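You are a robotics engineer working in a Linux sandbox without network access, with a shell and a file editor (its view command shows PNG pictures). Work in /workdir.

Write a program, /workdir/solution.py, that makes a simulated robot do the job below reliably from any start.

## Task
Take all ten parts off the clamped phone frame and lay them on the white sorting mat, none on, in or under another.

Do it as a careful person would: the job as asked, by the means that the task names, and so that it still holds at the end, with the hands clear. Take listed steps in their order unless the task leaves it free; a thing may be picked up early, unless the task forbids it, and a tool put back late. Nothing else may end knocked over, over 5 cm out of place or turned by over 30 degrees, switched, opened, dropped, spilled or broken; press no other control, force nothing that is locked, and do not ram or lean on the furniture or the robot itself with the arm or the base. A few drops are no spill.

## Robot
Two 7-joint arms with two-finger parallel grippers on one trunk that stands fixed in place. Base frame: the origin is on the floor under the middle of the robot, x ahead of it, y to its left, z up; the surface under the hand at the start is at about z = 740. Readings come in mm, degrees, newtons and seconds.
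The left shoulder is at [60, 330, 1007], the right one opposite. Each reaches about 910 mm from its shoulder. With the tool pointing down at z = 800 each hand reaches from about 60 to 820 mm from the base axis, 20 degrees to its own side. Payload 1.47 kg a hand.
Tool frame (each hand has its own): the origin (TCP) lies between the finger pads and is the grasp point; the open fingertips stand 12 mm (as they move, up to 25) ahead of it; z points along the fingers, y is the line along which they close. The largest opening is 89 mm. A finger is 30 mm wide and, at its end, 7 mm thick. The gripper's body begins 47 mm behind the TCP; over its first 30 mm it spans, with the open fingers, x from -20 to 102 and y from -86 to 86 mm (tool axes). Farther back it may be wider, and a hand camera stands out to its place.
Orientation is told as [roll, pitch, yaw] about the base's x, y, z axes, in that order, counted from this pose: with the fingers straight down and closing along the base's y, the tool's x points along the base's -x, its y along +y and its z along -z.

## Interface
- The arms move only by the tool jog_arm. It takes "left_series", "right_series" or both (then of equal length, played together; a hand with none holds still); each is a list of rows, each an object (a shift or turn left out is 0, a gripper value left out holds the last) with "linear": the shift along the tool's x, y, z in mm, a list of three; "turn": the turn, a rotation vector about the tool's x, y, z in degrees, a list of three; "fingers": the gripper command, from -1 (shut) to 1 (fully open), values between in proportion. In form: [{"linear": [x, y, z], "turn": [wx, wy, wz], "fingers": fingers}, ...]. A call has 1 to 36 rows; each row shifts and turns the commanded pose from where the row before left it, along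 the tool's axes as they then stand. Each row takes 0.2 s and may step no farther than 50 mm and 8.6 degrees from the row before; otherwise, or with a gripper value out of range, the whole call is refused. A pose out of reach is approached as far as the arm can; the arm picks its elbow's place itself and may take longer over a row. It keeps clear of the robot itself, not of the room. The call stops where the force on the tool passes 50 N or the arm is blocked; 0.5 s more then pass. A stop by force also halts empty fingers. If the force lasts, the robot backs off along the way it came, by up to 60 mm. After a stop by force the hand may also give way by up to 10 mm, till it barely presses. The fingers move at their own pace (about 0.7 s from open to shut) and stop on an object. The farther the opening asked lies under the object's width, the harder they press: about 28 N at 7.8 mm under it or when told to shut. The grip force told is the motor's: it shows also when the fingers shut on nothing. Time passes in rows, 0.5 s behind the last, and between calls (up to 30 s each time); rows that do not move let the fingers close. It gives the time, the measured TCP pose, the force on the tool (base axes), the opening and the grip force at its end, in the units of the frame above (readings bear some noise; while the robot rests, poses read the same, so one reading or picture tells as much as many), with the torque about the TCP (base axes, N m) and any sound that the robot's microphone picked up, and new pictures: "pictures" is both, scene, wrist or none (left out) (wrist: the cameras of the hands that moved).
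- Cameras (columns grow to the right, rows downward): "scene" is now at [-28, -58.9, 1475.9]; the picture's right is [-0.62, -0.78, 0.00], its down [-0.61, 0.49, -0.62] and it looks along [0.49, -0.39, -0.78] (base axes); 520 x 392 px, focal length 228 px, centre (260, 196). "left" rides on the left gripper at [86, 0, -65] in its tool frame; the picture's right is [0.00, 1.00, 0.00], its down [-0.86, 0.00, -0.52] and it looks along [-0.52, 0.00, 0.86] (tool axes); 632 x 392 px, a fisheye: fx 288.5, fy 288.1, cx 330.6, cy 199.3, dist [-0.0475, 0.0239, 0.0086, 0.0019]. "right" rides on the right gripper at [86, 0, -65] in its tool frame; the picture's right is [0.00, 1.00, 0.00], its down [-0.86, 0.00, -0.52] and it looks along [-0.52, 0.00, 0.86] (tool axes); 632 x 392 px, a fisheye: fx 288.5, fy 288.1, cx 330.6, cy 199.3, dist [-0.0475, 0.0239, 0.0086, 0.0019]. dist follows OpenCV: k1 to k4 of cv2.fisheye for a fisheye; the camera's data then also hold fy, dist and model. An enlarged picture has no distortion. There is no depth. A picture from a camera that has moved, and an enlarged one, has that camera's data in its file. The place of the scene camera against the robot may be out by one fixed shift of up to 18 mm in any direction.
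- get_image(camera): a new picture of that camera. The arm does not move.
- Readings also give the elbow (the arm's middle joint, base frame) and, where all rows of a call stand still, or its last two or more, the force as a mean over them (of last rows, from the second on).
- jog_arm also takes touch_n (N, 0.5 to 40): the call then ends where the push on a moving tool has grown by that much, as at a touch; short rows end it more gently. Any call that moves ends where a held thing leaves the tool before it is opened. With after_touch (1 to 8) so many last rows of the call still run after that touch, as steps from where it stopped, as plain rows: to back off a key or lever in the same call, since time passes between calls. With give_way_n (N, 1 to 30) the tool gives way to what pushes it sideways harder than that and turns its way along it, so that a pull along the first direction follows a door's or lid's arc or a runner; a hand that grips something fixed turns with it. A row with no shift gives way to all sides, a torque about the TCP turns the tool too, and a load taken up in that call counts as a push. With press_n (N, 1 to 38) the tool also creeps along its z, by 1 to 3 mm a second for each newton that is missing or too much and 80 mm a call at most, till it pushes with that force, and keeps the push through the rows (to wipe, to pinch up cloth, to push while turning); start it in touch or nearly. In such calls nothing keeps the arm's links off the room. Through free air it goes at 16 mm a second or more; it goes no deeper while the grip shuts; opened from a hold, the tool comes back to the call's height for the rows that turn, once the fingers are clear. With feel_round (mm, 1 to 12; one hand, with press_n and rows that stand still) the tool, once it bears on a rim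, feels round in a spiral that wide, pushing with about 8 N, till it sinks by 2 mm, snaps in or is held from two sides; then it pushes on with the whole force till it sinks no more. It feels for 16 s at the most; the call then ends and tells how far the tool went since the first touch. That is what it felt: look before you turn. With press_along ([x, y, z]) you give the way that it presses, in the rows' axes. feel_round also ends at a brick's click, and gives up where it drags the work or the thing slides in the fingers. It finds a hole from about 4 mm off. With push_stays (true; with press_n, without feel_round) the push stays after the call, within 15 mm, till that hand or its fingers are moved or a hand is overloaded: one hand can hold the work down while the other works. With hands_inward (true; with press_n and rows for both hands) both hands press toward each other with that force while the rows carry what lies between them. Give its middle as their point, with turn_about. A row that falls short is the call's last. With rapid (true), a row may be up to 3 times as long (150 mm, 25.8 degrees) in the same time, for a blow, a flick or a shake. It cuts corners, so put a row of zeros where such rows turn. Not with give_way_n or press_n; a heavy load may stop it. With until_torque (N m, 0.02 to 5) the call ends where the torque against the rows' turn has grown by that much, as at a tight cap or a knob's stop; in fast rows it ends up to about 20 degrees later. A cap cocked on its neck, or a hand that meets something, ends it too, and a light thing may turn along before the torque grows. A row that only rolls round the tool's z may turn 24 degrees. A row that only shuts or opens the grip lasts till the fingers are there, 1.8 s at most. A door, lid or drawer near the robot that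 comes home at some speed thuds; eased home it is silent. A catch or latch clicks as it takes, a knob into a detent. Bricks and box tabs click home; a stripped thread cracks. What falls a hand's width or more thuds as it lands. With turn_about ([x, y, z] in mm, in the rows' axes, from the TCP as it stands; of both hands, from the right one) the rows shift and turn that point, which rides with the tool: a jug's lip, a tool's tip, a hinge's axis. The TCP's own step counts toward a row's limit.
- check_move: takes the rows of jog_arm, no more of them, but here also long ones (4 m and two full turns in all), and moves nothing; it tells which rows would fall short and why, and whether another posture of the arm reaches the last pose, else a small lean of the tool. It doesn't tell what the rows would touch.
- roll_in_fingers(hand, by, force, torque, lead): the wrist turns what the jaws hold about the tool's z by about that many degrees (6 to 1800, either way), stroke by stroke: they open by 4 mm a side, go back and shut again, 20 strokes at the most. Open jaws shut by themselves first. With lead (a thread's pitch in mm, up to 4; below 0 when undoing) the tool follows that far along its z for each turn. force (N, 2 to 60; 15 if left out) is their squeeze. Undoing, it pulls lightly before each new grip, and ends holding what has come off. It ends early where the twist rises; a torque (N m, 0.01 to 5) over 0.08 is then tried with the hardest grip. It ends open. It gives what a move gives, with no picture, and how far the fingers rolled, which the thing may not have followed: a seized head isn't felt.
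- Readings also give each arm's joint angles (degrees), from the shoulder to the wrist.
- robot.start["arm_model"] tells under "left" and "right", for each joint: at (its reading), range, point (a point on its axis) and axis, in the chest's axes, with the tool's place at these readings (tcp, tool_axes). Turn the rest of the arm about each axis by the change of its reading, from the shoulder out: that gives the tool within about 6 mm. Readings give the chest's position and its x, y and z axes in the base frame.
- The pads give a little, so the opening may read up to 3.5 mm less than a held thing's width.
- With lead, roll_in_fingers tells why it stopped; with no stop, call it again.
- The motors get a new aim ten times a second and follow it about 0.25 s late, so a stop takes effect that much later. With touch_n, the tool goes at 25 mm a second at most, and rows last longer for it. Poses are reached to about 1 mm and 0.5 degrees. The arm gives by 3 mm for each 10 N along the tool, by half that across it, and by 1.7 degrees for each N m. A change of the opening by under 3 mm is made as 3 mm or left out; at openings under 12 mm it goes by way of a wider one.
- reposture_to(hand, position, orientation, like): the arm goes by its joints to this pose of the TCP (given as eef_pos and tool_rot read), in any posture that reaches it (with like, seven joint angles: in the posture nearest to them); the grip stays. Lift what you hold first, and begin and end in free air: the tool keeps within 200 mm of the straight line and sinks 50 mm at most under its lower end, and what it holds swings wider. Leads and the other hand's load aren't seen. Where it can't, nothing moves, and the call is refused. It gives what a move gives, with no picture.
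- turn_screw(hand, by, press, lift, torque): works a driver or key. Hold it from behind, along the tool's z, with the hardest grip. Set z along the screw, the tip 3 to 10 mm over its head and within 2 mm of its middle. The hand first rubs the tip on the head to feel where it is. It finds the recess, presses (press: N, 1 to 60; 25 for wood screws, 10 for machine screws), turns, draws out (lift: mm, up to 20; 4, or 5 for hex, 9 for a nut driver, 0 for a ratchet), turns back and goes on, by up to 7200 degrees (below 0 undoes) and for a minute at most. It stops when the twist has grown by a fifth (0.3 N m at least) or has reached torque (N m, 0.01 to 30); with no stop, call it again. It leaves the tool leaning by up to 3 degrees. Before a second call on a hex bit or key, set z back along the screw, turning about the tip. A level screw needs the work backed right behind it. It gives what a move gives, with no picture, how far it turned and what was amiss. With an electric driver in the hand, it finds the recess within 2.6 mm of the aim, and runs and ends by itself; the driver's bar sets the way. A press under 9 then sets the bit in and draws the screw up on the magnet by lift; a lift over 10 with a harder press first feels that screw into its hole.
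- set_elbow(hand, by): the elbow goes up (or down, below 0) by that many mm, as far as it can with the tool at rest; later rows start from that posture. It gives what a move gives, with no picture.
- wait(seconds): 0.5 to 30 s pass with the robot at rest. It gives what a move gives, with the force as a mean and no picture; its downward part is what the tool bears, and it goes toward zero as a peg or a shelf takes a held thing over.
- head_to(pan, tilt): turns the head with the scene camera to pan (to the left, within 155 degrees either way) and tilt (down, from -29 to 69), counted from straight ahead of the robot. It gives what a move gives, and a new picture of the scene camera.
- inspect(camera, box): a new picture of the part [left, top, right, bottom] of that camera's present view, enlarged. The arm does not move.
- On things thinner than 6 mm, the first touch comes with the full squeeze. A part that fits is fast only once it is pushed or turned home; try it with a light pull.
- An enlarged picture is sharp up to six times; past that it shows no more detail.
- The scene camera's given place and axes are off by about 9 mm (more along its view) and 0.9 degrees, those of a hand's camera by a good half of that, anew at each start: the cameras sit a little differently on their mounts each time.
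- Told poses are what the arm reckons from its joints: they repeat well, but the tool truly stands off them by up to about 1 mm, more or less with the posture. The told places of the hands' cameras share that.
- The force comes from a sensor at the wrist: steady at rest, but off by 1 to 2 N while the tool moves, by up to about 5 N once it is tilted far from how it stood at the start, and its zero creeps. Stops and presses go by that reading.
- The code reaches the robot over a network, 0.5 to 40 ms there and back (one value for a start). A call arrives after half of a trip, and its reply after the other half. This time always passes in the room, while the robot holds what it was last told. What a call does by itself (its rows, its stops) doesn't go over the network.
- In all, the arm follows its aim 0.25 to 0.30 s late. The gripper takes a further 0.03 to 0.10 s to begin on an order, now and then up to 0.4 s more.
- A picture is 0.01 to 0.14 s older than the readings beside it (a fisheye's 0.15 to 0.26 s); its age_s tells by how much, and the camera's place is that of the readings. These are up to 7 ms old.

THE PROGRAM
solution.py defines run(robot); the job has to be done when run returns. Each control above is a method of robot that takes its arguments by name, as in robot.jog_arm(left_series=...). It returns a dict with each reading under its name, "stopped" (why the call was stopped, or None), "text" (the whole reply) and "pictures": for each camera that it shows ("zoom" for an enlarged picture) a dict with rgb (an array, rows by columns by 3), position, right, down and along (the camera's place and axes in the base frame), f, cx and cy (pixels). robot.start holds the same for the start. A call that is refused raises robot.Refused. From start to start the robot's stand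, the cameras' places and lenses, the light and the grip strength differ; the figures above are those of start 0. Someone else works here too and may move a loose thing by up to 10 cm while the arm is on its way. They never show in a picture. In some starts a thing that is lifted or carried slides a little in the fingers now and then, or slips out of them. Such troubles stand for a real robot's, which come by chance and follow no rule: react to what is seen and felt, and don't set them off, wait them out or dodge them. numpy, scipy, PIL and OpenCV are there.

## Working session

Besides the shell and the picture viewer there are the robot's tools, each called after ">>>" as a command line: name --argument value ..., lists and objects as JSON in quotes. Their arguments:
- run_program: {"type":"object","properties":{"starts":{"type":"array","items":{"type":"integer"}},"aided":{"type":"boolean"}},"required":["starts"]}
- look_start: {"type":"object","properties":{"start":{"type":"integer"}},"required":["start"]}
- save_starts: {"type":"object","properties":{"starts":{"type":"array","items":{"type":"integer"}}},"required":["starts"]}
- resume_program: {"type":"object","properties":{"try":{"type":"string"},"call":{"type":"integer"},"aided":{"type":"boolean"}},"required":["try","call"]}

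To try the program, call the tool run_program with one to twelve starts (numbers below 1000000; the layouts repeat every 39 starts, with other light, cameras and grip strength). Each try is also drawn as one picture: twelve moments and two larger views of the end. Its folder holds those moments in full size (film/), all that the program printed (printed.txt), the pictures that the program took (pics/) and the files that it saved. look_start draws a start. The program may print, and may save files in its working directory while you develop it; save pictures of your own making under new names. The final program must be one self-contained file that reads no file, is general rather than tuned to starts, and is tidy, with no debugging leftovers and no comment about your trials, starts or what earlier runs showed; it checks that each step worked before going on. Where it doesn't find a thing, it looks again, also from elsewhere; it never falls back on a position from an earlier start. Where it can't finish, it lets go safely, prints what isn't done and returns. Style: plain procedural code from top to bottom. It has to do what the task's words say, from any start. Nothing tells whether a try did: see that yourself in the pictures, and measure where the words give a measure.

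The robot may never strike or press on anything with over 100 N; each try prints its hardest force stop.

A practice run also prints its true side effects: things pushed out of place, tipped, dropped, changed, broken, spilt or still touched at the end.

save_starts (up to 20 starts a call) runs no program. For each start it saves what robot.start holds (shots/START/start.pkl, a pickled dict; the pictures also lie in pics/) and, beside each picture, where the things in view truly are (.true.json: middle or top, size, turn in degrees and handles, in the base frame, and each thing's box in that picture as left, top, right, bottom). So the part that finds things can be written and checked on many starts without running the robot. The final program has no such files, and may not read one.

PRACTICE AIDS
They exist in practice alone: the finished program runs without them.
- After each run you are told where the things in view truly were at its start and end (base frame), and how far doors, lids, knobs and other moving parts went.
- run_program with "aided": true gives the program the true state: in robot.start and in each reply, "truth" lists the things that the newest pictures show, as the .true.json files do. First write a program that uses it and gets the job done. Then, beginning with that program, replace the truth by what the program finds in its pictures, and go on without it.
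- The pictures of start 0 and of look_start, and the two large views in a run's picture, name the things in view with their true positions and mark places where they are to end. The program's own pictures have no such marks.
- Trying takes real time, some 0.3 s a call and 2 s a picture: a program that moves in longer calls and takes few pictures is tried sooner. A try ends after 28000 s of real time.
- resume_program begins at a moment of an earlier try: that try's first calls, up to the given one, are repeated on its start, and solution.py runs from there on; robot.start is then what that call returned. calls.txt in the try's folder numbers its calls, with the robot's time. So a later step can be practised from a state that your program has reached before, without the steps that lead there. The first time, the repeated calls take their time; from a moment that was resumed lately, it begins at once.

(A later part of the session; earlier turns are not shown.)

```bash
cd /workdir && cat src/a_geometry.py src/b_shapes.py src/c_motion.py
```

```text
"""Take the ten parts off the clamped phone frame and lay them apart on the white mat."""
from contextlib import suppress
from itertools import product

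import cv2
import numpy as np
from scipy.ndimage import minimum_filter1d
from scipy.optimize import least_squares
from scipy.spatial.transform import Rotation

BENCH_Z = 740.0
UP = np.array([0.0, 0.0, 1.0])
TOOL_DOWN = np.diag([-1.0, 1.0, -1.0])
FULL_OPENING = 88.9
FINGER_THICKNESS = 7.2
TIP_ROUNDING = 2.0
MOST_TRIES = 12


# ---------------------------------------------------------------- poses

def turn(vector):
    """Rotation matrices from rotation vectors in degrees."""
    return Rotation.from_rotvec(np.asarray(vector, float), degrees=True).as_matrix()


def turn_vector(matrix):
    return Rotation.from_matrix(matrix).as_rotvec(degrees=True)


def spin(angle):
    return turn([0.0, 0.0, angle])


def unit(vector):
    return vector / np.maximum(np.linalg.norm(vector, axis=-1, keepdims=True), 1e-9)


def make_pose(axes, origin):
    pose = np.eye(4)
    pose[:3, :3] = axes
    pose[:3, 3] = origin
    return pose


def shifted(pose, shift):
    return make_pose(pose[:3, :3], pose[:3, 3] + shift)


def nudge(change, pivot):
    """The motion that turns about the pivot by change[3:] and shifts by change[:3]."""
    axes = turn(change[3:])
    return make_pose(axes, pivot - axes @ pivot + change[:3])


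def to_world(pose, points):
    return np.asarray(points, float) @ pose[:3, :3].T + pose[:3, 3]


def to_local(pose, points):
    return (np.asarray(points, float) - pose[:3, 3]) @ pose[:3, :3]


def heading(vector):
    return np.degrees(np.arctan2(vector[1], vector[0]))


def wrap(angle):
    return (angle + 180.0) % 360.0 - 180.0


# ---------------------------------------------------------------- what the things look like

def block(x0, x1, y0, y1, z0, z1, corner=0.0):
    """An upright prism with rounded corners; with no height it is a printed mark."""
    angles = np.radians(np.add.outer([0, 90, 180, 270], np.linspace(0, 90, 4)))
    hubs = np.array([[x1, y1], [x0, y1], [x0, y0], [x1, y0]]) - corner * np.array([[1, 1], [-1, 1], [-1, -1], [1, -1]])
    outline = (hubs[:, None] + corner * np.stack([np.cos(angles), np.sin(angles)], -1)).reshape(-1, 2)
    outline = outline[np.linalg.norm(outline - np.roll(outline, -1, 0), axis=1) > 1e-3]
    sides = unit(np.roll(outline, -1, 0) - outline) @ [[0, -1, 0], [1, 0, 0]]
    top, bottom = (np.c_[outline, np.full(len(outline), z)] for z in (z1, z0))
    return {"top": top, "bottom": bottom, "solid": z1 > z0, "corner": corner,
            "box": np.array([[x0, y0, z0], [x1, y1, z1]], float), "normals": np.vstack([UP, -UP, sides]),
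            "offsets": np.r_[z1, -z0, np.sum(sides * top, axis=1)]}


def disc(x, y, radius, z0, z1):
    return block(x - radius, x + radius, y - radius, y + radius, z0, z1, radius)


def edge_samples(blocks, spacing):
    """Points on the edges of the blocks, and the edges' directions there."""
    points, directions = [], []
    for piece in blocks:
        top, bottom = piece["top"], piece["bottom"]
        edges = list(zip(top, np.roll(top, -1, 0)))
        if piece["solid"]:
            edges += zip(bottom, np.roll(bottom, -1, 0))
            edges += zip(bottom, top) if not piece["corner"] else []
        travelled = 0.0
        for a, b in edges:
            length = np.linalg.norm(b - a)
            count = int((travelled + length) / spacing + 0.5) - int(travelled / spacing + 0.5)
            travelled += length
            points += [a + (b - a) * (k + 0.5) / count for k in range(count)]
            directions += [(b - a) / length] * count
    return np.array(points), np.array(directions)


def make_thing(name, blocks, spacing, pose):
    points, directions = edge_samples(blocks, spacing)
    corners = np.vstack([piece[level] for piece in blocks if piece["solid"] or len(blocks) == 1
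                         for level in ("top", "bottom")])
    return {"name": name, "blocks": blocks, "points": points, "directions": directions, "pose": pose,
            "corners": corners, "box": np.array([corners.min(0), corners.max(0)])}


def outline_of(thing):
    return to_world(thing["pose"], thing["corners"])


def middle_of(thing):
    return to_world(thing["pose"], thing["box"].mean(0))


# Each part, from the top down: its seat in the frame (along, across, underside above the bench) and its blocks.
PARTS = {
    "loudspeaker": ((-62, 16, 25.8), [block(-8.5, 8.5, -14, 14, 0, 4.8), block(-5.8, 5.8, -10.2, 10.2, 5.1, 5.1)]),
    "ribbon connector": ((-11, -7, 25.8), [
        block(-55.5, -44.5, -5.5, 5.5, 0, 3), block(44.5, 55.5, -5.5, 5.5, 0, 3), block(-44.5, 44.5, -5, 5, 2, 2.7)]),
    "antenna cover": ((36, 17, 25.8), [
        block(-16, 16, -13, 13, 0, 4), block(-13.9, -12, -7.8, 8.9, 4.1, 4.1), block(-12, 2.2, 7, 8.9, 4.1, 4.1),
        block(2.2, 4.1, -0.9, 8.9, 4.1, 4.1), block(4.1, 12.9, -0.9, 1, 4.1, 4.1)]),
    "battery": ((-17, 0, 21.6), [
        block(-28, 28, -31, 31, 0, 5), block(22.4, 27.5, -29.7, 29.7, 5.4, 5.4),
        block(-23.8, 2.9, -26.2, -14.1, 5.6, 5.6)]),
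    "main board": ((36, 0, 22.8), [
        block(-17, 17, -30, 30, 0, 1.2), block(-16.5, 16.5, -28.5, -13.8, 1.2, 3),
        block(-16.5, 16.5, 3, 28.8, 1.2, 3), block(-2.5, 8.5, -12.5, -1.5, 1.2, 3)]),
    "charging board": ((-62, 7, 22.8), [
        block(-9, 9, -23, 23, 0, 1.2), block(-8.6, 8.6, -6, 22, 1.2, 3), block(-4.5, 6.5, -19.5, -8.5, 1.2, 3)]),
    "vibration motor": ((-62, -27, 21.6), [disc(0, 0, 5, 0, 4.2), disc(0, 0, 4, 4.3, 4.3)]),
    "large camera": ((67, 22, 21.6), [
        block(-6.5, 6.5, -6.5, 6.5, 0, 6), disc(0, 0, 5.4, 6, 7.7), disc(0, 0, 2.6, 8, 8)]),
    "small camera": ((67, -21, 21.6), [
        block(-4.5, 4.5, -4.5, 4.5, 0, 4.5), disc(0, 0, 3.7, 4.5, 6.1), disc(0, 0, 1.9, 6.4, 6.4)]),
    "earpiece": ((67, 0, 21.6), [block(-4.5, 4.5, -6.5, 6.5, 0, 4.5), block(-3.2, 3.2, -4.8, 4.8, 4.7, 4.7)]),
}
# The clamp's base, the frame's floor and its four rims, the clamp's jaws and their screws.
FRAME = [block(-108, 108, -54, 54, 6, 16, 6), block(-79, 79, -39, 39, 16, 21.6, 8),
         block(-76, 76, 37, 39, 21.6, 24), block(-76, 76, -39, -37, 21.6, 24),
         block(77, 79, -36, 36, 21.6, 24), block(-79, -77, -36, 36, 21.6, 24),
         block(80.3, 91.4, -23, 23, 16, 23), block(-91.4, -80.3, -23, 23, 16, 23),
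         disc(97, 0, 4, 16, 20.2), disc(-97, 0, 4, 16, 20.2)]
BOARD = [block(-135, 135, -85, 85, 0, 6, 10)]
BENCH = [block(-1500, 1500, -1500, 1500, -20, 0)]
MAT = [block(-135, 135, -130, 130, 0, 0, 10)]


def bracket_blocks():
    """The low brackets at the corners of the seats in the frame's floor."""
    blocks = []
    for (x, y, z), pieces in PARTS.values():
        half = pieces[0]["box"][1, :2]
        arm = np.clip(0.3 * half.min(), 2.5, 8.0)
        for way in ([1, 1], [1, -1], [-1, 1], [-1, -1]) if z < 24 else ():
            for inward in ([arm, -0.5], [-0.5, arm]):
                low, high = np.sort([x, y] + np.array([half - inward, half + 1.3]) * way, axis=0)
                blocks.append(block(low[0], high[0], low[1], high[1], 21.6, z + 1.1))
    return blocks


def finger_blocks(opening):
    """The two fingers and their knuckles, in the tool's frame."""
    tip = tip_length(opening)
    return [block(-15, 15, *sorted([way * opening / 2, way * (opening / 2 + thickness)]), -50, tip - back)
            for way in (-1, 1) for thickness, back in ((7.2, 0), (15, 15), (45, 30))]


# ---------------------------------------------------------------- moving the arm

def read_tool(reading, hand="right"):
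    axes = Rotation.from_euler("xyz", reading[hand + "_tool_rot"], degrees=True).as_matrix()
    return make_pose(axes @ TOOL_DOWN, reading[hand + "_eef_pos"])


def tip_length(opening):
    """How far the fingertips stand ahead of the TCP; they swing on 55 mm links."""
    return np.sqrt(55.0 ** 2 - (opening / 2 - 9.0) ** 2) - 29.7


def finger_command(opening):
    return -1.0 if opening <= 0 else float(min((opening + 0.3) / (FULL_OPENING / 2) - 1, 1.0))


def tool_axes(yaw, lean):
    """Tool axes from a yaw and a lean, which is a level rotation vector."""
    return turn(lean) @ spin(yaw) @ TOOL_DOWN


def yaw_and_lean(axes):
    pointing = axes[:, 2]
    lean = unit(np.cross(-UP, pointing)) * np.degrees(np.arccos(np.clip(-pointing[2], -1, 1)))
    return heading((turn(-lean) @ axes @ TOOL_DOWN)[:, 0]), lean


def outward(job, point):
    """The level direction from the right shoulder to a point."""
    return unit((np.asarray(point, float) - job["shoulder"]) * [1, 1, 0])


def arm_strain(job, axes, origins):
    """0 where the right arm holds these tool poses at ease, rising to 1 at its limits."""
    pointing = axes[:, 2]
    hub = np.atleast_2d(origins) - 247.0 * pointing - job["shoulder"]
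    offset = unit(hub - np.outer(hub @ pointing, pointing))
    wrist = hub - 76.0 * offset
    span = np.linalg.norm(wrist, axis=1)
    along = unit(wrist)
    rise = unit(UP - along[:, 2:] * along)
    near = np.clip((span ** 2 + 297.7 ** 2 - 351.2 ** 2) / (2 * span), -297.7, 297.7)
    elbow = along * near[:, None] + rise * np.sqrt(297.7 ** 2 - near ** 2)[:, None]
    forearm = unit(wrist - elbow)
    bend = np.degrees(np.arctan2(np.sum(forearm * offset, axis=1), forearm @ pointing)) + 12.7
    roll = np.degrees(np.arccos(np.clip(offset @ axes[:, 0], -1, 1)))
    return np.maximum.reduce([(span - 615.0) / 26.0, (230.0 - span) / 60.0, (40.0 - bend) / 22.0,
                              (roll - 105.0) / 35.0, np.zeros(len(span))])


def note_reply(job, reply):
    job["reading"] = reply
    job["tool"] = read_tool(reply)
    job["opening"] = reply["right_width"]


def path_to(job, goal, step, level=False):
    """Poses from the commanded one to the goal, turning the way that the wrist has room for.

    With level, the lean turns along with the hand, so that what it holds stays level.
    """
    start = job["command"]
    yaw, lean = yaw_and_lean(start[:3, :3])
    goal_yaw, goal_lean = yaw_and_lean(goal[:3, :3])
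    swing = wrap(heading(outward(job, goal[:3, 3])) - heading(outward(job, start[:3, 3])))
    wrist = job["reading"]["right_joint angles"][6] + swing
    change = wrap(goal_yaw - yaw)
    if abs(change) > 25:
        change = min((change - 360, change, change + 360), key=lambda way: abs(wrist - way))
    shift, tilt = goal[:3, 3] - start[:3, 3], spin(-change * level) @ goal_lean - lean
    count = int(max(np.linalg.norm(shift) / step, np.hypot(change, np.linalg.norm(tilt)) / 7.0)) + 1
    return [make_pose(tool_axes(yaw + change * s, spin(change * level * s) @ (lean + tilt * s)),
                      start[:3, 3] + shift * s) for s in np.arange(1, count + 1) / count]


def follow(job, path, opening=None, **options):
    """Jog the right hand through the poses; tells why it stopped early, or None."""
    for first in range(0, len(path), 36):
        poses, rows = [job["command"]], []
        for goal in path[first:first + 36]:
            linear = np.round(to_local(poses[-1], goal[:3, 3]), 1)
            angles = np.round(turn_vector(poses[-1][:3, :3].T @ goal[:3, :3]), 1)
            rows.append({"linear": linear.tolist(), "turn": angles.tolist()})
            poses.append(poses[-1] @ make_pose(turn(angles), linear))
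        if opening is not None:
            rows[0]["fingers"] = finger_command(opening)
        reply = job["robot"].jog_arm(right_series=rows, **options)
        note_reply(job, reply)
        stopped = reply["stopped"] or ("out of reach" if "out of reach" in reply["text"] else None)
        miss = job["tool"][:3, 3] - poses[-1][:3, 3]
        twist = turn_vector(job["tool"][:3, :3] @ poses[-1][:3, :3].T)
        if stopped or np.linalg.norm(miss) > 6 or np.linalg.norm(twist) > 3:
            job["command"] = job["tool"]
        elif np.linalg.norm(reply["right_force"]) > 2:
            job["command"] = poses[-1]
        else:
            job["command"] = make_pose(turn(0.3 * twist) @ poses[-1][:3, :3], poses[-1][:3, 3] + 0.3 * miss)
        if stopped:
            return stopped
    return None


def move(job, goal, step=40.0, level=False, **options):
    return follow(job, path_to(job, goal, step, level), **options)


def set_opening(job, opening):
    note_reply(job, job["robot"].jog_arm(right_series=[{"fingers": finger_command(opening)}]))


def backed(tool, distance):
    return shifted(tool, -distance * tool[:3, 2])


def above_things(job, tool):
    """The pose drawn back along the fingers till it clears everything on the bench."""
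    return backed(tool, max(job["bench"]["pose"][2, 3] + 80 - tool[2, 3], 0) / -tool[2, 2])


def unwind_shoulder(job):
    """Swap to the arm's mirrored posture, in which the first joint is half a turn farther from its stop."""
    reading = job["reading"]
    like = wrap(np.multiply(reading["right_joint angles"], [1, -1, 1, 1, 1, 1, 1]) + [180, 0, 180, 0, 0, 0, 0])
    with suppress(job["robot"].Refused):
        note_reply(job, job["robot"].reposture_to(hand="right", position=reading["right_eef_pos"],
                                                  orientation=reading["right_tool_rot"], like=like.tolist()))
        job["command"] = job["tool"]


def travel(job, goal, opening):
    """Take the empty hand to the goal through free air, and let it come to rest in an easy posture."""
    clear = above_things(job, job["command"])
    if clear[2, 3] > job["command"][2, 3] + 3:
        move(job, clear, 12)
    move(job, goal, opening=opening)
    if abs(job["reading"]["right_joint angles"][0]) > 135 and job["tool"][2, 3] > BENCH_Z + 150:
        unwind_shoulder(job)
    if job["reading"]["right_elbow"][2] < job["shoulder"][2] + 20:
        note_reply(job, job["robot"].set_elbow(hand="right", by=200))
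    note_reply(job, job["robot"].wait(seconds=0.6))


def settle(job, goal, tolerance):
    """Go to the goal, and take out what the readings show of a sideways miss."""
    stopped = move(job, goal, 10, touch_n=6)
    for _ in range(4):
        miss = to_local(job["tool"], goal[:3, 3])
        if stopped or abs(miss[1]) < tolerance and abs(miss[0]) < 0.8:
            break
        stopped = move(job, shifted(job["command"], 0.8 * job["tool"][:3, :3] @ miss))
    return stopped


def swing_left_arm_aside(job):
    """Turn the left arm about its shoulder, out of the right arm's way."""
    tool = read_tool(job["reading"], "left")
    shoulder = job["shoulder"] * [1, -1, 1]
    angle = 25 - heading(tool[:3, 3] - shoulder)
    if angle > 1:
        count = int(angle / 4) + 1
        stride = np.linalg.inv(tool) @ nudge([0, 0, 0, 0, 0, angle / count], shoulder) @ tool
        row = {"linear": stride[:3, 3].tolist(), "turn": turn_vector(stride[:3, :3]).tolist()}
        job["robot"].jog_arm(left_series=[row] * count)
```

View /workdir/runs/057_start60/film.png

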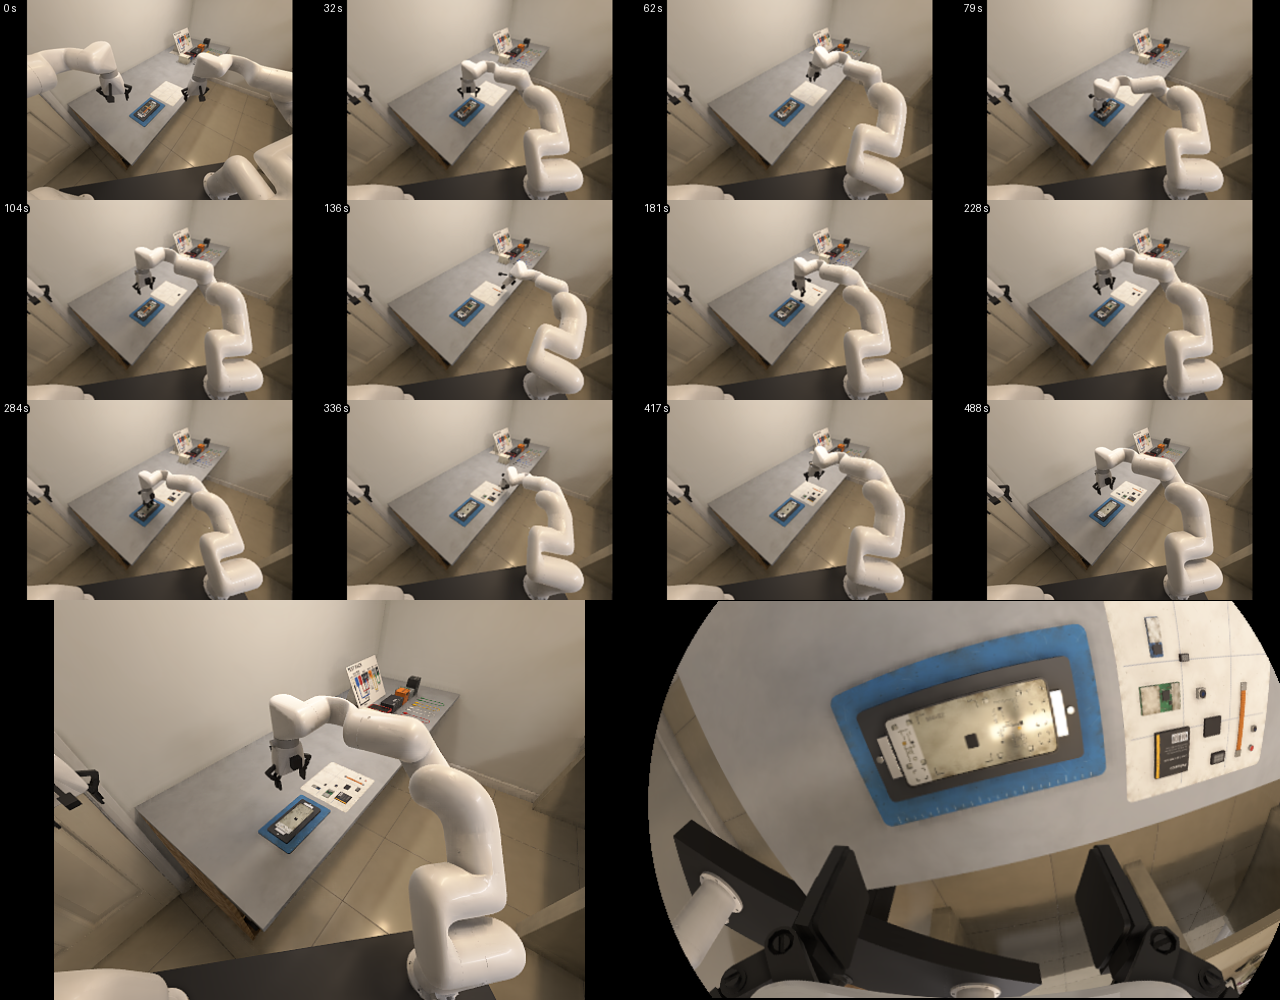

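```bash
cd /workdir && cat src/d_vision.py src/e_plan.py
```

```text
# ---------------------------------------------------------------- fitting shapes to pictures

def make_view(picture):
    axes = np.column_stack([picture["right"], picture["down"], picture["along"]])
    shades = cv2.GaussianBlur(np.log(picture["rgb"].astype(np.float32) + 30), (0, 0), 0.8)
    return {"camera": make_pose(axes, picture["position"]), "shades": shades, "hand": [],
            "focal": np.array([picture["f"], picture.get("fy", picture["f"])]),
            "centre": np.array([picture["cx"], picture["cy"]]), "fisheye": picture.get("dist")}


def project(view, mount, points):
    """Pixels of points; mount is how the camera truly sits against its told place."""
    seen = to_local(view["camera"] @ mount, points)
    if view["fisheye"] is None:
        return view["centre"] + view["focal"] * seen[..., :2] / np.maximum(seen[..., 2:], 1.0)
    angle = np.arccos(unit(seen)[..., 2:])
    bent = angle * np.polyval([*view["fisheye"][::-1], 1.0], angle ** 2)
    return view["centre"] + view["focal"] * unit(seen[..., :2]) * bent


def sample(image, pixels):
    flat = pixels.reshape(-1, 2).astype(np.float32)
    grid = np.resize(flat, (len(flat) // 1024 + 1, 1024, 2))
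    values = cv2.remap(image, grid, None, cv2.INTER_LINEAR, borderMode=cv2.BORDER_REPLICATE)
    return values.reshape(grid.shape[0] * 1024, -1)[:len(flat)].reshape(*pixels.shape[:-1], values[0, 0].size)


def in_picture(view, pixels):
    return np.all((pixels > 3) & (pixels < np.array(view["shades"].shape[1::-1]) - 4), axis=-1)


def crossing(piece, starts, rays, shrink=0.0):
    """Where along each ray it enters and leaves a block."""
    rate = rays @ piece["normals"].T + 1e-9
    share = (piece["offsets"] - shrink - starts @ piece["normals"].T) / rate
    return np.where(rate < 0, share, -np.inf).max(-1), np.where(rate > 0, share, np.inf).min(-1)


def hidden(things, eye, points):
    """Which points have one of the things between them and the eye."""
    covered = np.zeros(len(points), bool)
    for thing in things:
        starts = to_local(thing["pose"], points)
        for piece in thing["blocks"]:
            if piece["solid"]:
                enter, leave = crossing(piece, starts, to_local(thing["pose"], eye) - starts, 0.05)
                covered |= enter.clip(0) < leave.clip(None, 1)
    return covered


def find_edges(view, mount, points, directions, reach):
    """For each point, the way across its edge, the likeliest edge pixel that way, and its weight."""
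    pixels = project(view, mount, points)
    along = unit(project(view, mount, points + directions) - pixels)
    across = along[:, ::-1] * [1, -1]
    steps = np.arange(-reach - 2, reach + 2.5)
    line = pixels[:, None] + steps[:, None] * across[:, None]
    profile = sum(sample(view["shades"], line + side * along[:, None]) for side in (-1.5, 0, 1.5)) / 3
    slope = np.linalg.norm(profile[:, 2:] - profile[:, :-2], axis=2)
    before, middle, after = slope[:, :-2], slope[:, 1:-1], slope[:, 2:]
    offset = steps[2:-2] + np.clip(0.5 * (after - before) / np.maximum(2 * middle - before - after, 1e-6), -0.5, 0.5)
    merit = (middle >= before) * (middle > after) * np.exp(-(offset / reach) ** 2) / (1 + (0.15 / (middle + 1e-6)) ** 2)
    best = np.arange(len(points)), merit.argmax(1)
    return across, pixels + offset[best][:, None] * across, merit[best]


def fit_edges(views, mount, group, others, freedom, reaches, mount_freedom=(0,) * 6):
    """Move a group of things as one, and the camera on its mount, till their edges lie on those in the views.

    The freedoms are the likely errors of shift and turn; reaches are the pixels searched, round by round.
    Gives the group's motion, the mount, and the share of the edges that the views bear out.
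    """
    spread = np.r_[freedom, mount_freedom].astype(float)
    free = np.flatnonzero(spread)
    pivot = middle_of(group[0])
    points = np.vstack([to_world(thing["pose"], thing["points"]) for thing in group])
    directions = np.vstack([thing["directions"] @ thing["pose"][:3, :3].T for thing in group])
    seen = [in_picture(view, project(view, mount, points))
            & ~hidden([*group, *others, *view["hand"]], (view["camera"] @ mount)[:3, 3], points) for view in views]

    def state(change):
        return nudge(change[:6], pivot), nudge(change[6:], np.zeros(3)) @ mount

    def misses(change):
        motion, eye = state(change)
        return np.concatenate([np.sum((project(view, eye, to_world(motion, points[keep])) - edge) * across, axis=1)
                               for view, keep, (across, edge, _) in zip(views, seen, found)])

    change = np.zeros(12)
    for reach in reaches:
        motion, eye = state(change)
        found = [find_edges(view, eye, to_world(motion, points[keep]), directions[keep] @ motion[:3, :3].T, reach)
                 for view, keep in zip(views, seen)]
        merit = np.concatenate([weight for _, _, weight in found])
        miss = misses(change)
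        slopes = np.column_stack([(misses(change + 0.1 * np.eye(12)[k]) - miss) / 0.1 for k in free])
        step = np.zeros(len(free))
        for width in (1.0, 0.6, 0.4, 0.4):
            weights = merit / (1 + ((miss + slopes @ step) / (width * reach)) ** 2) ** 2 / reach ** 2
            step = -np.linalg.solve(slopes.T * weights @ slopes + np.diag(spread[free] ** -2),
                                    slopes.T @ (weights * miss) + change[free] / spread[free] ** 2)
        change[free] += step
    return *state(change), np.sum(merit * np.exp(-(misses(change) / 1.5) ** 2)) / max(len(merit), 20)


def level_grid(centre, radius, step):
    """Points of a level square round the centre; columns run along x, rows along y."""
    ticks = np.arange(-int(radius / step), int(radius / step) + 1) * step
    return np.asarray(centre, float) + np.stack([*np.meshgrid(ticks, ticks), np.zeros((len(ticks),) * 2)], -1)


def find_sheet(view, mount, sheet, tint, centre, radius):
    """The patch on the bench that stands out in a tint and is most like the sheet: its pose and the likeness."""
    step, size = 4.0, np.ptp(sheet["box"], axis=0)[:2]
    grid = level_grid(centre, radius, step)
    pixels = project(view, mount, grid)
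    shown = in_picture(view, pixels)
    strength = sample(view["shades"], pixels) @ tint
    best = None, 0.0
    low, high = np.percentile(strength[shown], [40, 99.9]) if shown.any() else (0, 0)
    levels = high - (high - low) * np.linspace(0.05, 1, 50) ** 2
    for level in levels[levels > low + 0.25]:
        patches = cv2.morphologyEx(((strength > level) & shown).astype(np.uint8), cv2.MORPH_OPEN, np.ones((3, 3)))
        for contour in cv2.findContours(patches, cv2.RETR_EXTERNAL, cv2.CHAIN_APPROX_SIMPLE)[0]:
            middle, sides, angle = cv2.minAreaRect(contour)
            ratios = np.sort(sides)[::-1] * step / size + 1e-6
            filled = cv2.contourArea(cv2.convexHull(contour)) / max(np.prod(sides), 1)
            likeness = filled * np.prod(np.minimum(ratios, 1 / ratios))
            if likeness > best[1]:
                axes = spin(angle + 90 * (sides[1] > sides[0]))
                best = make_pose(axes, grid[0, 0] + step * np.r_[middle, 0]), likeness
    return best


def edge_field(view, mount, grid):
    """How strongly, and which way, the view's edges run when it is laid on a level plane."""
    pixels = project(view, mount, grid)
    down, right = np.gradient(sample(view["shades"], pixels), axis=(0, 1))
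    xx, yy, xy = (np.sum(product, axis=2) for product in (right * right, down * down, right * down))
    faint = 0.04 * max(grid[0, 1, 0] - grid[0, 0, 0], 0.7)
    field = np.dstack([xx - yy, 2 * xy]) * (in_picture(view, pixels) / (xx + yy + faint ** 2))[..., None]
    return cv2.GaussianBlur(field.astype(np.float32), (0, 0), 0.8)


def match_from_above(field, grid, group, pivot, lowest):
    """Where the group's upper edges match the field, best first: the score, and the pivot's place and turn."""
    step = grid[0, 1, 0] - grid[0, 0, 0]
    points = np.vstack([to_world(thing["pose"], thing["points"]) for thing in group])
    directions = np.vstack([thing["directions"] @ thing["pose"][:3, :3].T for thing in group])
    upper = (points[:, 2] > lowest) & (np.abs(directions[:, 2]) < 0.5) & ~hidden(group, pivot + 1e4 * UP, points)
    offsets = (points[upper] - pivot) * [1, 1, 0] / step
    size = int(np.linalg.norm(offsets, axis=1).max()) + 1
    field = np.pad(field, ((size, size), (size, size), (0, 0)))
    best, yaws = np.zeros((2, *grid.shape[:2]), np.float32)
    for yaw in range(0, 360, 3 if size > 20 else 10):
        columns, rows = (offsets @ spin(yaw).T + size).round().astype(int).T[:2]
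        doubled = 2 * np.radians(heading(directions[upper].T) + yaw + 90)
        template = np.zeros((2 * size + 1, 2 * size + 1, 2), np.float32)
        template[rows, columns] = np.c_[np.cos(doubled), np.sin(doubled)]
        score = cv2.matchTemplate(field, template, cv2.TM_CCORR) / len(offsets)
        yaws[score > best] = yaw
        best = np.maximum(best, score)
    peaks = np.argwhere((best > 0.02) & (best == cv2.dilate(best, np.ones((15, 15)))))
    return sorted(((best[k], grid[k], yaws[k]) for k in map(tuple, peaks)), key=lambda peak: -peak[0])[:4]


# ---------------------------------------------------------------- planning a grip and a spot on the mat

HAND_CORNERS = np.array([[x, y, -47.0] for x, y in ((102, 45), (102, -45), (-20, 86), (-20, -86), (30, 86), (30, -86))])
AWAY = np.r_[np.arange(0.25, 14, 0.5), np.arange(15, 45, 2.0)]
SLACKS = {0.6: 0.0, 1.2: 1.6, 2.0: 2.4, 3.0: 2.8}


def other_parts(job, part):
    return [other for other in job["parts"] if other is not part and other["place"] != "lost"]


def surroundings(job, part):
    return [job["bench"], job["board"], job["frame"], job["brackets"], *other_parts(job, part)]


def lies_on(upper, lower):
    """Whether one part overlaps another from above, by more than a millimetre."""
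    for part, other, way in ((upper, lower, -UP), (lower, upper, UP)):
        inner = to_world(part["pose"], part["points"] - np.sign(part["points"] - part["box"].mean(0)))
        if hidden([other], middle_of(other) + 1e4 * way, inner + 1.5 * way).any():
            return True
    return False


def fingertips(opening):
    reach = opening / 2 + FINGER_THICKNESS
    return np.array([[x, y, tip_length(opening)] for x in (-15, 0, 15) for y in (-reach, reach)])


def depth_map(things, frame, xs, ys):
    """How far along the frame's z the first surface lies, for rows of y and columns of x."""
    depth = np.full((len(ys), len(xs)), 99.0)
    grid = np.stack([*np.meshgrid(xs, ys), 0 * depth], -1)
    for thing in things:
        pose = np.linalg.inv(frame) @ thing["pose"]
        for piece in (piece for piece in thing["blocks"] if piece["solid"]):
            corners = to_world(pose, np.vstack([piece["top"], piece["bottom"]]))
            low, high = corners.min(0), corners.max(0)
            window = np.ix_((ys > low[1]) & (ys < high[1]), (xs > low[0]) & (xs < high[0]))
            if depth[window].size:
                enter, leave = crossing(piece, to_local(pose, grid[window]), pose[2, :3])
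                depth[window] = np.minimum(depth[window], np.where(enter < leave, enter, 99.0))
    return depth


def height_map(things, grid):
    top = make_pose(np.diag([1.0, 1.0, -1.0]), (BENCH_Z + 80) * UP)
    return (top[2, 3] - depth_map(things, top, grid[0, :, 0], grid[:, 0, 1])).astype(np.float32)


def hull_points(part):
    """Points on the part's solid blocks, counted from its middle."""
    points = []
    for piece in (piece for piece in part["blocks"] if piece["solid"]):
        middle = piece["box"].mean(0)
        low, high = middle + (piece["box"] - middle) * [[0.72 if piece["corner"] else 1] * 2 + [1]]
        points += product(*(np.linspace(a, b, int((b - a) / 7) + 2) for a, b in zip(low, high)))
    return np.array(points) - part["box"].mean(0)


def resting_heights(hull, axes, middles, heights, grid):
    """How high the middles lie when the part, so turned, is let down on what is there."""
    offsets = hull.astype(np.float32) @ axes.transpose(0, 2, 1).astype(np.float32)
    cells = ((middles[:, None, :2] + offsets[..., :2] - grid[0, 0, :2]) / (grid[0, 1, 0] - grid[0, 0, 0])).round()
    return (sample(heights, cells)[..., 0] - offsets[..., 2]).max(1)


def free_depth(depth, start, end):
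    """How deep the tips can go at each x, where the fingers sweep from start to end off the part's two sides."""
    into_round = np.maximum(start - AWAY, AWAY - end).clip(-TIP_ROUNDING, 0) + TIP_ROUNDING
    recess = TIP_ROUNDING - np.sqrt(TIP_ROUNDING ** 2 - into_round ** 2)
    recess = np.where(AWAY > end, 15 + 0.8 * (AWAY - end - 7).clip(0), np.where(AWAY < start, 99, recess))
    return minimum_filter1d((depth + np.tile(recess, 2)[:, None]).min(0), 61)


def side_faces(part, axis, way):
    """Points round the faces that a pad may press on one side of the part; film is left out."""
    faces = []
    for piece in part["blocks"]:
        box = piece["box"].copy()
        if np.ptp(box[:, 2]) > 1 and abs(box[way, axis] - part["box"][way, axis]) < 0.6:
            box[:, :2] += np.array([[1], [-1]]) * piece["corner"] * (0.3 if axis == 2 else 1.0)
            box[:, axis] = piece["box"][way, axis]
            ticks = [np.linspace(low, high, int(2 * (high - low)) + 1) for low, high in box.T]
            grid = np.stack(np.meshgrid(*ticks), -1).reshape(-1, 3)
            faces.append(grid[np.isclose(grid[:, None], box).any(1).sum(1) > 1])
    return np.vstack(faces)


def resting_pose(part):
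    """The part's pose, turned level about its middle."""
    axes = part["pose"][:3, :3]
    upper = axes[:, np.abs(axes[2]).argmax()]
    tilt = unit(np.cross(upper * np.sign(upper[2]), UP)) * np.degrees(np.arccos(min(abs(upper[2]), 1)))
    return nudge(np.r_[0, 0, 0, tilt], middle_of(part)) @ part["pose"]


def best_grip(part, things, axes, faces, lean):
    """The best place for fingers held in these axes: the tool's pose, its slack and merit, or None.

    The rounded tips ride over a low side; leaning fingers bite it better, with their corners.
    """
    frame = make_pose(axes, middle_of(part))
    sides = sorted((to_local(frame, face) for face in faces), key=lambda side: side[:, 1].mean())
    near, far = sides[0][:, 1].min(), sides[1][:, 1].max()
    span = np.abs(np.vstack(sides)[:, 0]).max()
    xs = np.arange(-span - 31, span + 31, 0.5)
    depth = depth_map(things, frame, xs, np.r_[near - AWAY, far + AWAY])
    between = [np.abs(side[:, 0] - xs[:, None]) < 15 for side in sides]
    shoulder = np.max([np.where(inside, side[:, 2], 99).min(1) for inside, side in zip(between, sides)], axis=0)
    underside = outline_of(part)[:, 2].min() - frame[2, 3]
    best = None
    for slack, bonus in SLACKS.items():
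        limit = free_depth(depth, 0, FINGER_THICKNESS + 2 * slack)
        bears = (free_depth(depth, slack, FINGER_THICKNESS + slack) < limit + 0.4) & (limit < shoulder + 5.5)
        tip = np.where(bears, limit, np.minimum(limit - 0.5, shoulder + 5))
        pressed = [inside & (side[:, 2] < tip[:, None] - TIP_ROUNDING) for inside, side in zip(between, sides)]
        offsets = [np.linalg.norm((side @ axes.T)[:, :2] - (side[:, 1:2] * axes[:2, 1]), axis=1) for side in sides]
        lever = np.max([np.where(touch, offset, 99).min(1) for touch, offset in zip(pressed, offsets)], axis=0)
        patch = np.min([touch.sum(1) for touch in pressed], axis=0) / 2
        hang = underside - (xs * axes[2, 0] - 15 * abs(axes[2, 0]) + tip * axes[2, 2])
        overlap = tip - shoulder
        bite = overlap + 0.04 * min(abs(lean), 20) - 0.4
        merit = (bonus + np.interp(bite, [2.1, 2.5, 3, 4.5], [-5, -1, 1, 1.8]) + 0.1 * np.minimum(patch, 10)
                 - 0.4 * np.sqrt((lever - np.min(offsets[0])).clip(0)) - 0.4 * (hang - 1).clip(0) - 0.01 * np.abs(xs))
        merit = minimum_filter1d(np.where((bite > 2.1) & (np.abs(xs) < span + 15), merit, -99), 7)
        k = merit.argmax()
        if merit[k] > (best["merit"] if best else -99) and far - near + 2 * slack < FULL_OPENING - 2:
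            origin = to_world(frame, [xs[k], (near + far) / 2, tip[k] - tip_length(far - near)])
            best = {"tool": make_pose(axes, origin), "width": far - near, "slack": slack, "bears": bears[k],
                    "overlap": overlap[k], "merit": merit[k]}
    return best


def hand_cost(job, axes, origins):
    """What it costs to hold the hand there: infinite out of reach, or where its body would come too low."""
    strain = arm_strain(job, axes, origins)
    lowest = np.atleast_2d(origins)[:, 2] + (HAND_CORNERS @ axes[2]).min()
    return np.where((strain < 1) & (lowest > job["bench"]["pose"][2, 3] + 36), 2 * strain ** 2, np.inf)


def possible_grips(job, part):
    """Grips on the part as it lies, the best for each closing line, lean and camera side."""
    things = surroundings(job, part)
    grips = {}
    for twist in (0, 30, 60) if part["blocks"][0]["corner"] else (0,):
        turned = dict(part, pose=part["pose"] @ make_pose(spin(twist), 0))
        own = turned["pose"][:3, :3]
        upright = np.abs(own[2]).argmax()
        down = -own[:, upright] * np.sign(own[2, upright])
        for axis in (axis for axis in range(3) if axis != upright and np.ptp(part["box"][:, axis]) < 80):
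            faces = [to_world(turned["pose"], side_faces(part, axis, way)) for way in (0, 1)]
            square = np.column_stack([np.cross(own[:, axis], down), own[:, axis], down])
            for lean, roll in product((0, 8, -8, 15, -15, 22, -22, 30, -30, 40, -40), (0, 2.5, -2.5, 4.5, -4.5)):
                axes = square @ turn([roll, 0, 0]) @ turn([0, lean, 0])
                rough = middle_of(part) - 24 * axes[:, 2] + 6 * UP
                flips = [flip for flip in (0, 180) if np.isfinite(hand_cost(job, axes @ spin(flip), rough)[0])]
                grip = best_grip(turned, things, axes, faces, lean) if flips else None
                for flip in flips if grip else ():
                    tool = grip["tool"] @ make_pose(spin(flip), 0)
                    kind = twist, axis, lean
                    merit = (grip["merit"] - hand_cost(job, tool[:3, :3], tool[:3, 3])[0] - 0.02 * abs(lean)
                             - 0.1 * abs(roll) - 1.5 * part["failed"].count(kind))
                    if merit > grips.get((kind, flip), {"merit": -99})["merit"]:
                        grips[kind, flip] = dict(grip, kind=kind, merit=merit, hold=np.linalg.inv(part["pose"]) @ tool)
    return sorted(grips.values(), key=lambda grip: -grip["merit"])


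def room_on_mat(job, part):
    """A map of the mat, a pixel to the millimetre, of the distances to the other parts and to the mat's border."""
    half = job["mat"]["box"][1, :2]
    free = np.ones((2 * half[::-1]).astype(int), np.uint8)
    for other in other_parts(job, part):
        corners = to_local(job["mat"]["pose"], outline_of(other))[:, :2] + half
        cv2.fillConvexPoly(free, cv2.convexHull(corners.round().astype(np.int32)), 0)
    x, y = np.meshgrid(*(length - np.abs(np.arange(2 * length) - length) for length in half))
    return np.dstack([cv2.distanceTransform(free, cv2.DIST_L2, 5).clip(0, 99), np.minimum(x, y) - 1]).astype(np.float32)


def best_spot(job, part, grip, room):
    """Where to lay the part so held: its pose on the mat and the cost, which is infinite without room."""
    mat, middle, level = job["mat"], middle_of(part), resting_pose(part)
    spots = to_world(mat["pose"], level_grid([0, 0, 0], 120, 8).reshape(-1, 3))
    square = heading(mat["pose"][:, 0]) - heading(level[:, np.abs(level[2, :3]).argmin()])
    shape = np.vstack([part["corners"], part["points"][::8]])
    tips = to_world(grip["hold"], fingertips(grip["width"] + 8))
    distance = np.linalg.norm(spots - job["frame"]["pose"][:3, 3], axis=1)
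    outwards = np.cross(outward(job, mat["pose"][:3, 3]), UP)
    best = None, np.inf
    for yaw, tilt in product(range(0, 360, 45), (0, 8, 16, 24)):
        pose = shifted(nudge(np.r_[0, 0, 0, tilt * outwards], middle) @ nudge([0, 0, 0, 0, 0, square + yaw], middle)
                       @ level, -middle)
        body, fingers, tool = to_world(pose, shape), to_world(pose, tips), pose @ grip["hold"]
        places = spots - min(body[:, 2].min(), fingers[:, 2].min()) * UP
        cost = hand_cost(job, tool[:3, :3], places + tool[:3, 3] + 8 * UP)
        if np.isinf(cost).all():
            continue
        (gap, border), (finger_gap, _) = (
            sample(room, to_local(mat["pose"], spots[:, None] + points)[..., :2] + mat["box"][1, :2]).min(1).T
            for points in (body, fingers))
        fall = places[0, 2] - spots[0, 2] - np.abs(level[2, :3]) @ np.ptp(part["box"], axis=0) / 2
        cost += (0.3 * fall + 0.04 * tilt + 0.3 * (yaw % 90 > 0) + 0.08 * (24 - gap).clip(0)
                 + 0.08 * (24 - border).clip(0) + 0.05 * (12 - finger_gap).clip(0) - 0.003 * distance)
        cost[(gap < 9) | (border < 10) | (finger_gap < 5)] = np.inf
        if cost.min() < best[1]:
            best = shifted(pose, places[cost.argmin()]), cost.min()
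    return best


def plan_transfer(job, part):
    """The best grip together with its spot on the mat, or None."""
    room = room_on_mat(job, part)
    best = None
    for grip in possible_grips(job, part)[:20]:
        if best is None or grip["merit"] + 1.3 > best["merit"]:
            spot, cost = best_spot(job, part, grip, room)
            if grip["merit"] - cost > (best["merit"] if best else -99):
                best = dict(grip, spot=spot, merit=grip["merit"] - cost)
    return best


def plan_slide(job, part):
    """Where to put the shut fingertips on a hemmed-in or distant part and which way to slide it, or None."""
    middle, hull = middle_of(part), hull_points(part)
    grid = level_grid(middle, 100, 1.0)
    heights = height_map(surroundings(job, part), grid)
    crowding = cv2.GaussianBlur((heights - outline_of(part)[:, 2].min()).clip(0), (0, 0), 12)
    top = np.r_[middle[:2], outline_of(part)[:, 2].max()]
    best = None, np.inf
    for yaw, flip, lean in product(range(0, 360, 15), (0, 180), (22, 40, 55)):
        way = spin(yaw)[:, 0]
        path = middle + np.outer(np.arange(4, 26, 2), way)
        unturned = np.tile(part["pose"][:3, :3], (len(path), 1, 1))
        rise = resting_heights(hull, unturned, path, heights, grid).max() - middle[2]
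        axes = tool_axes(yaw + flip, lean * np.cross(UP, way))
        tool = make_pose(axes, top - axes @ [15 * np.sign(way @ axes[:, 0]), 0, tip_length(0)])
        cost = (3 * max(rise, 0.5) + sample(crowding, (path[-1:] - grid[0, 0])[:, :2])[0, 0] + 0.1 * lean
                + hand_cost(job, axes, [tool[:3, 3], tool[:3, 3] + 24 * way]).max()
                + 2 * part["failed"].count(yaw // 45))
        if cost < best[1]:
            best = {"tool": tool, "shift": 24 * way, "kind": yaw // 45}, cost
    return best[0]
```

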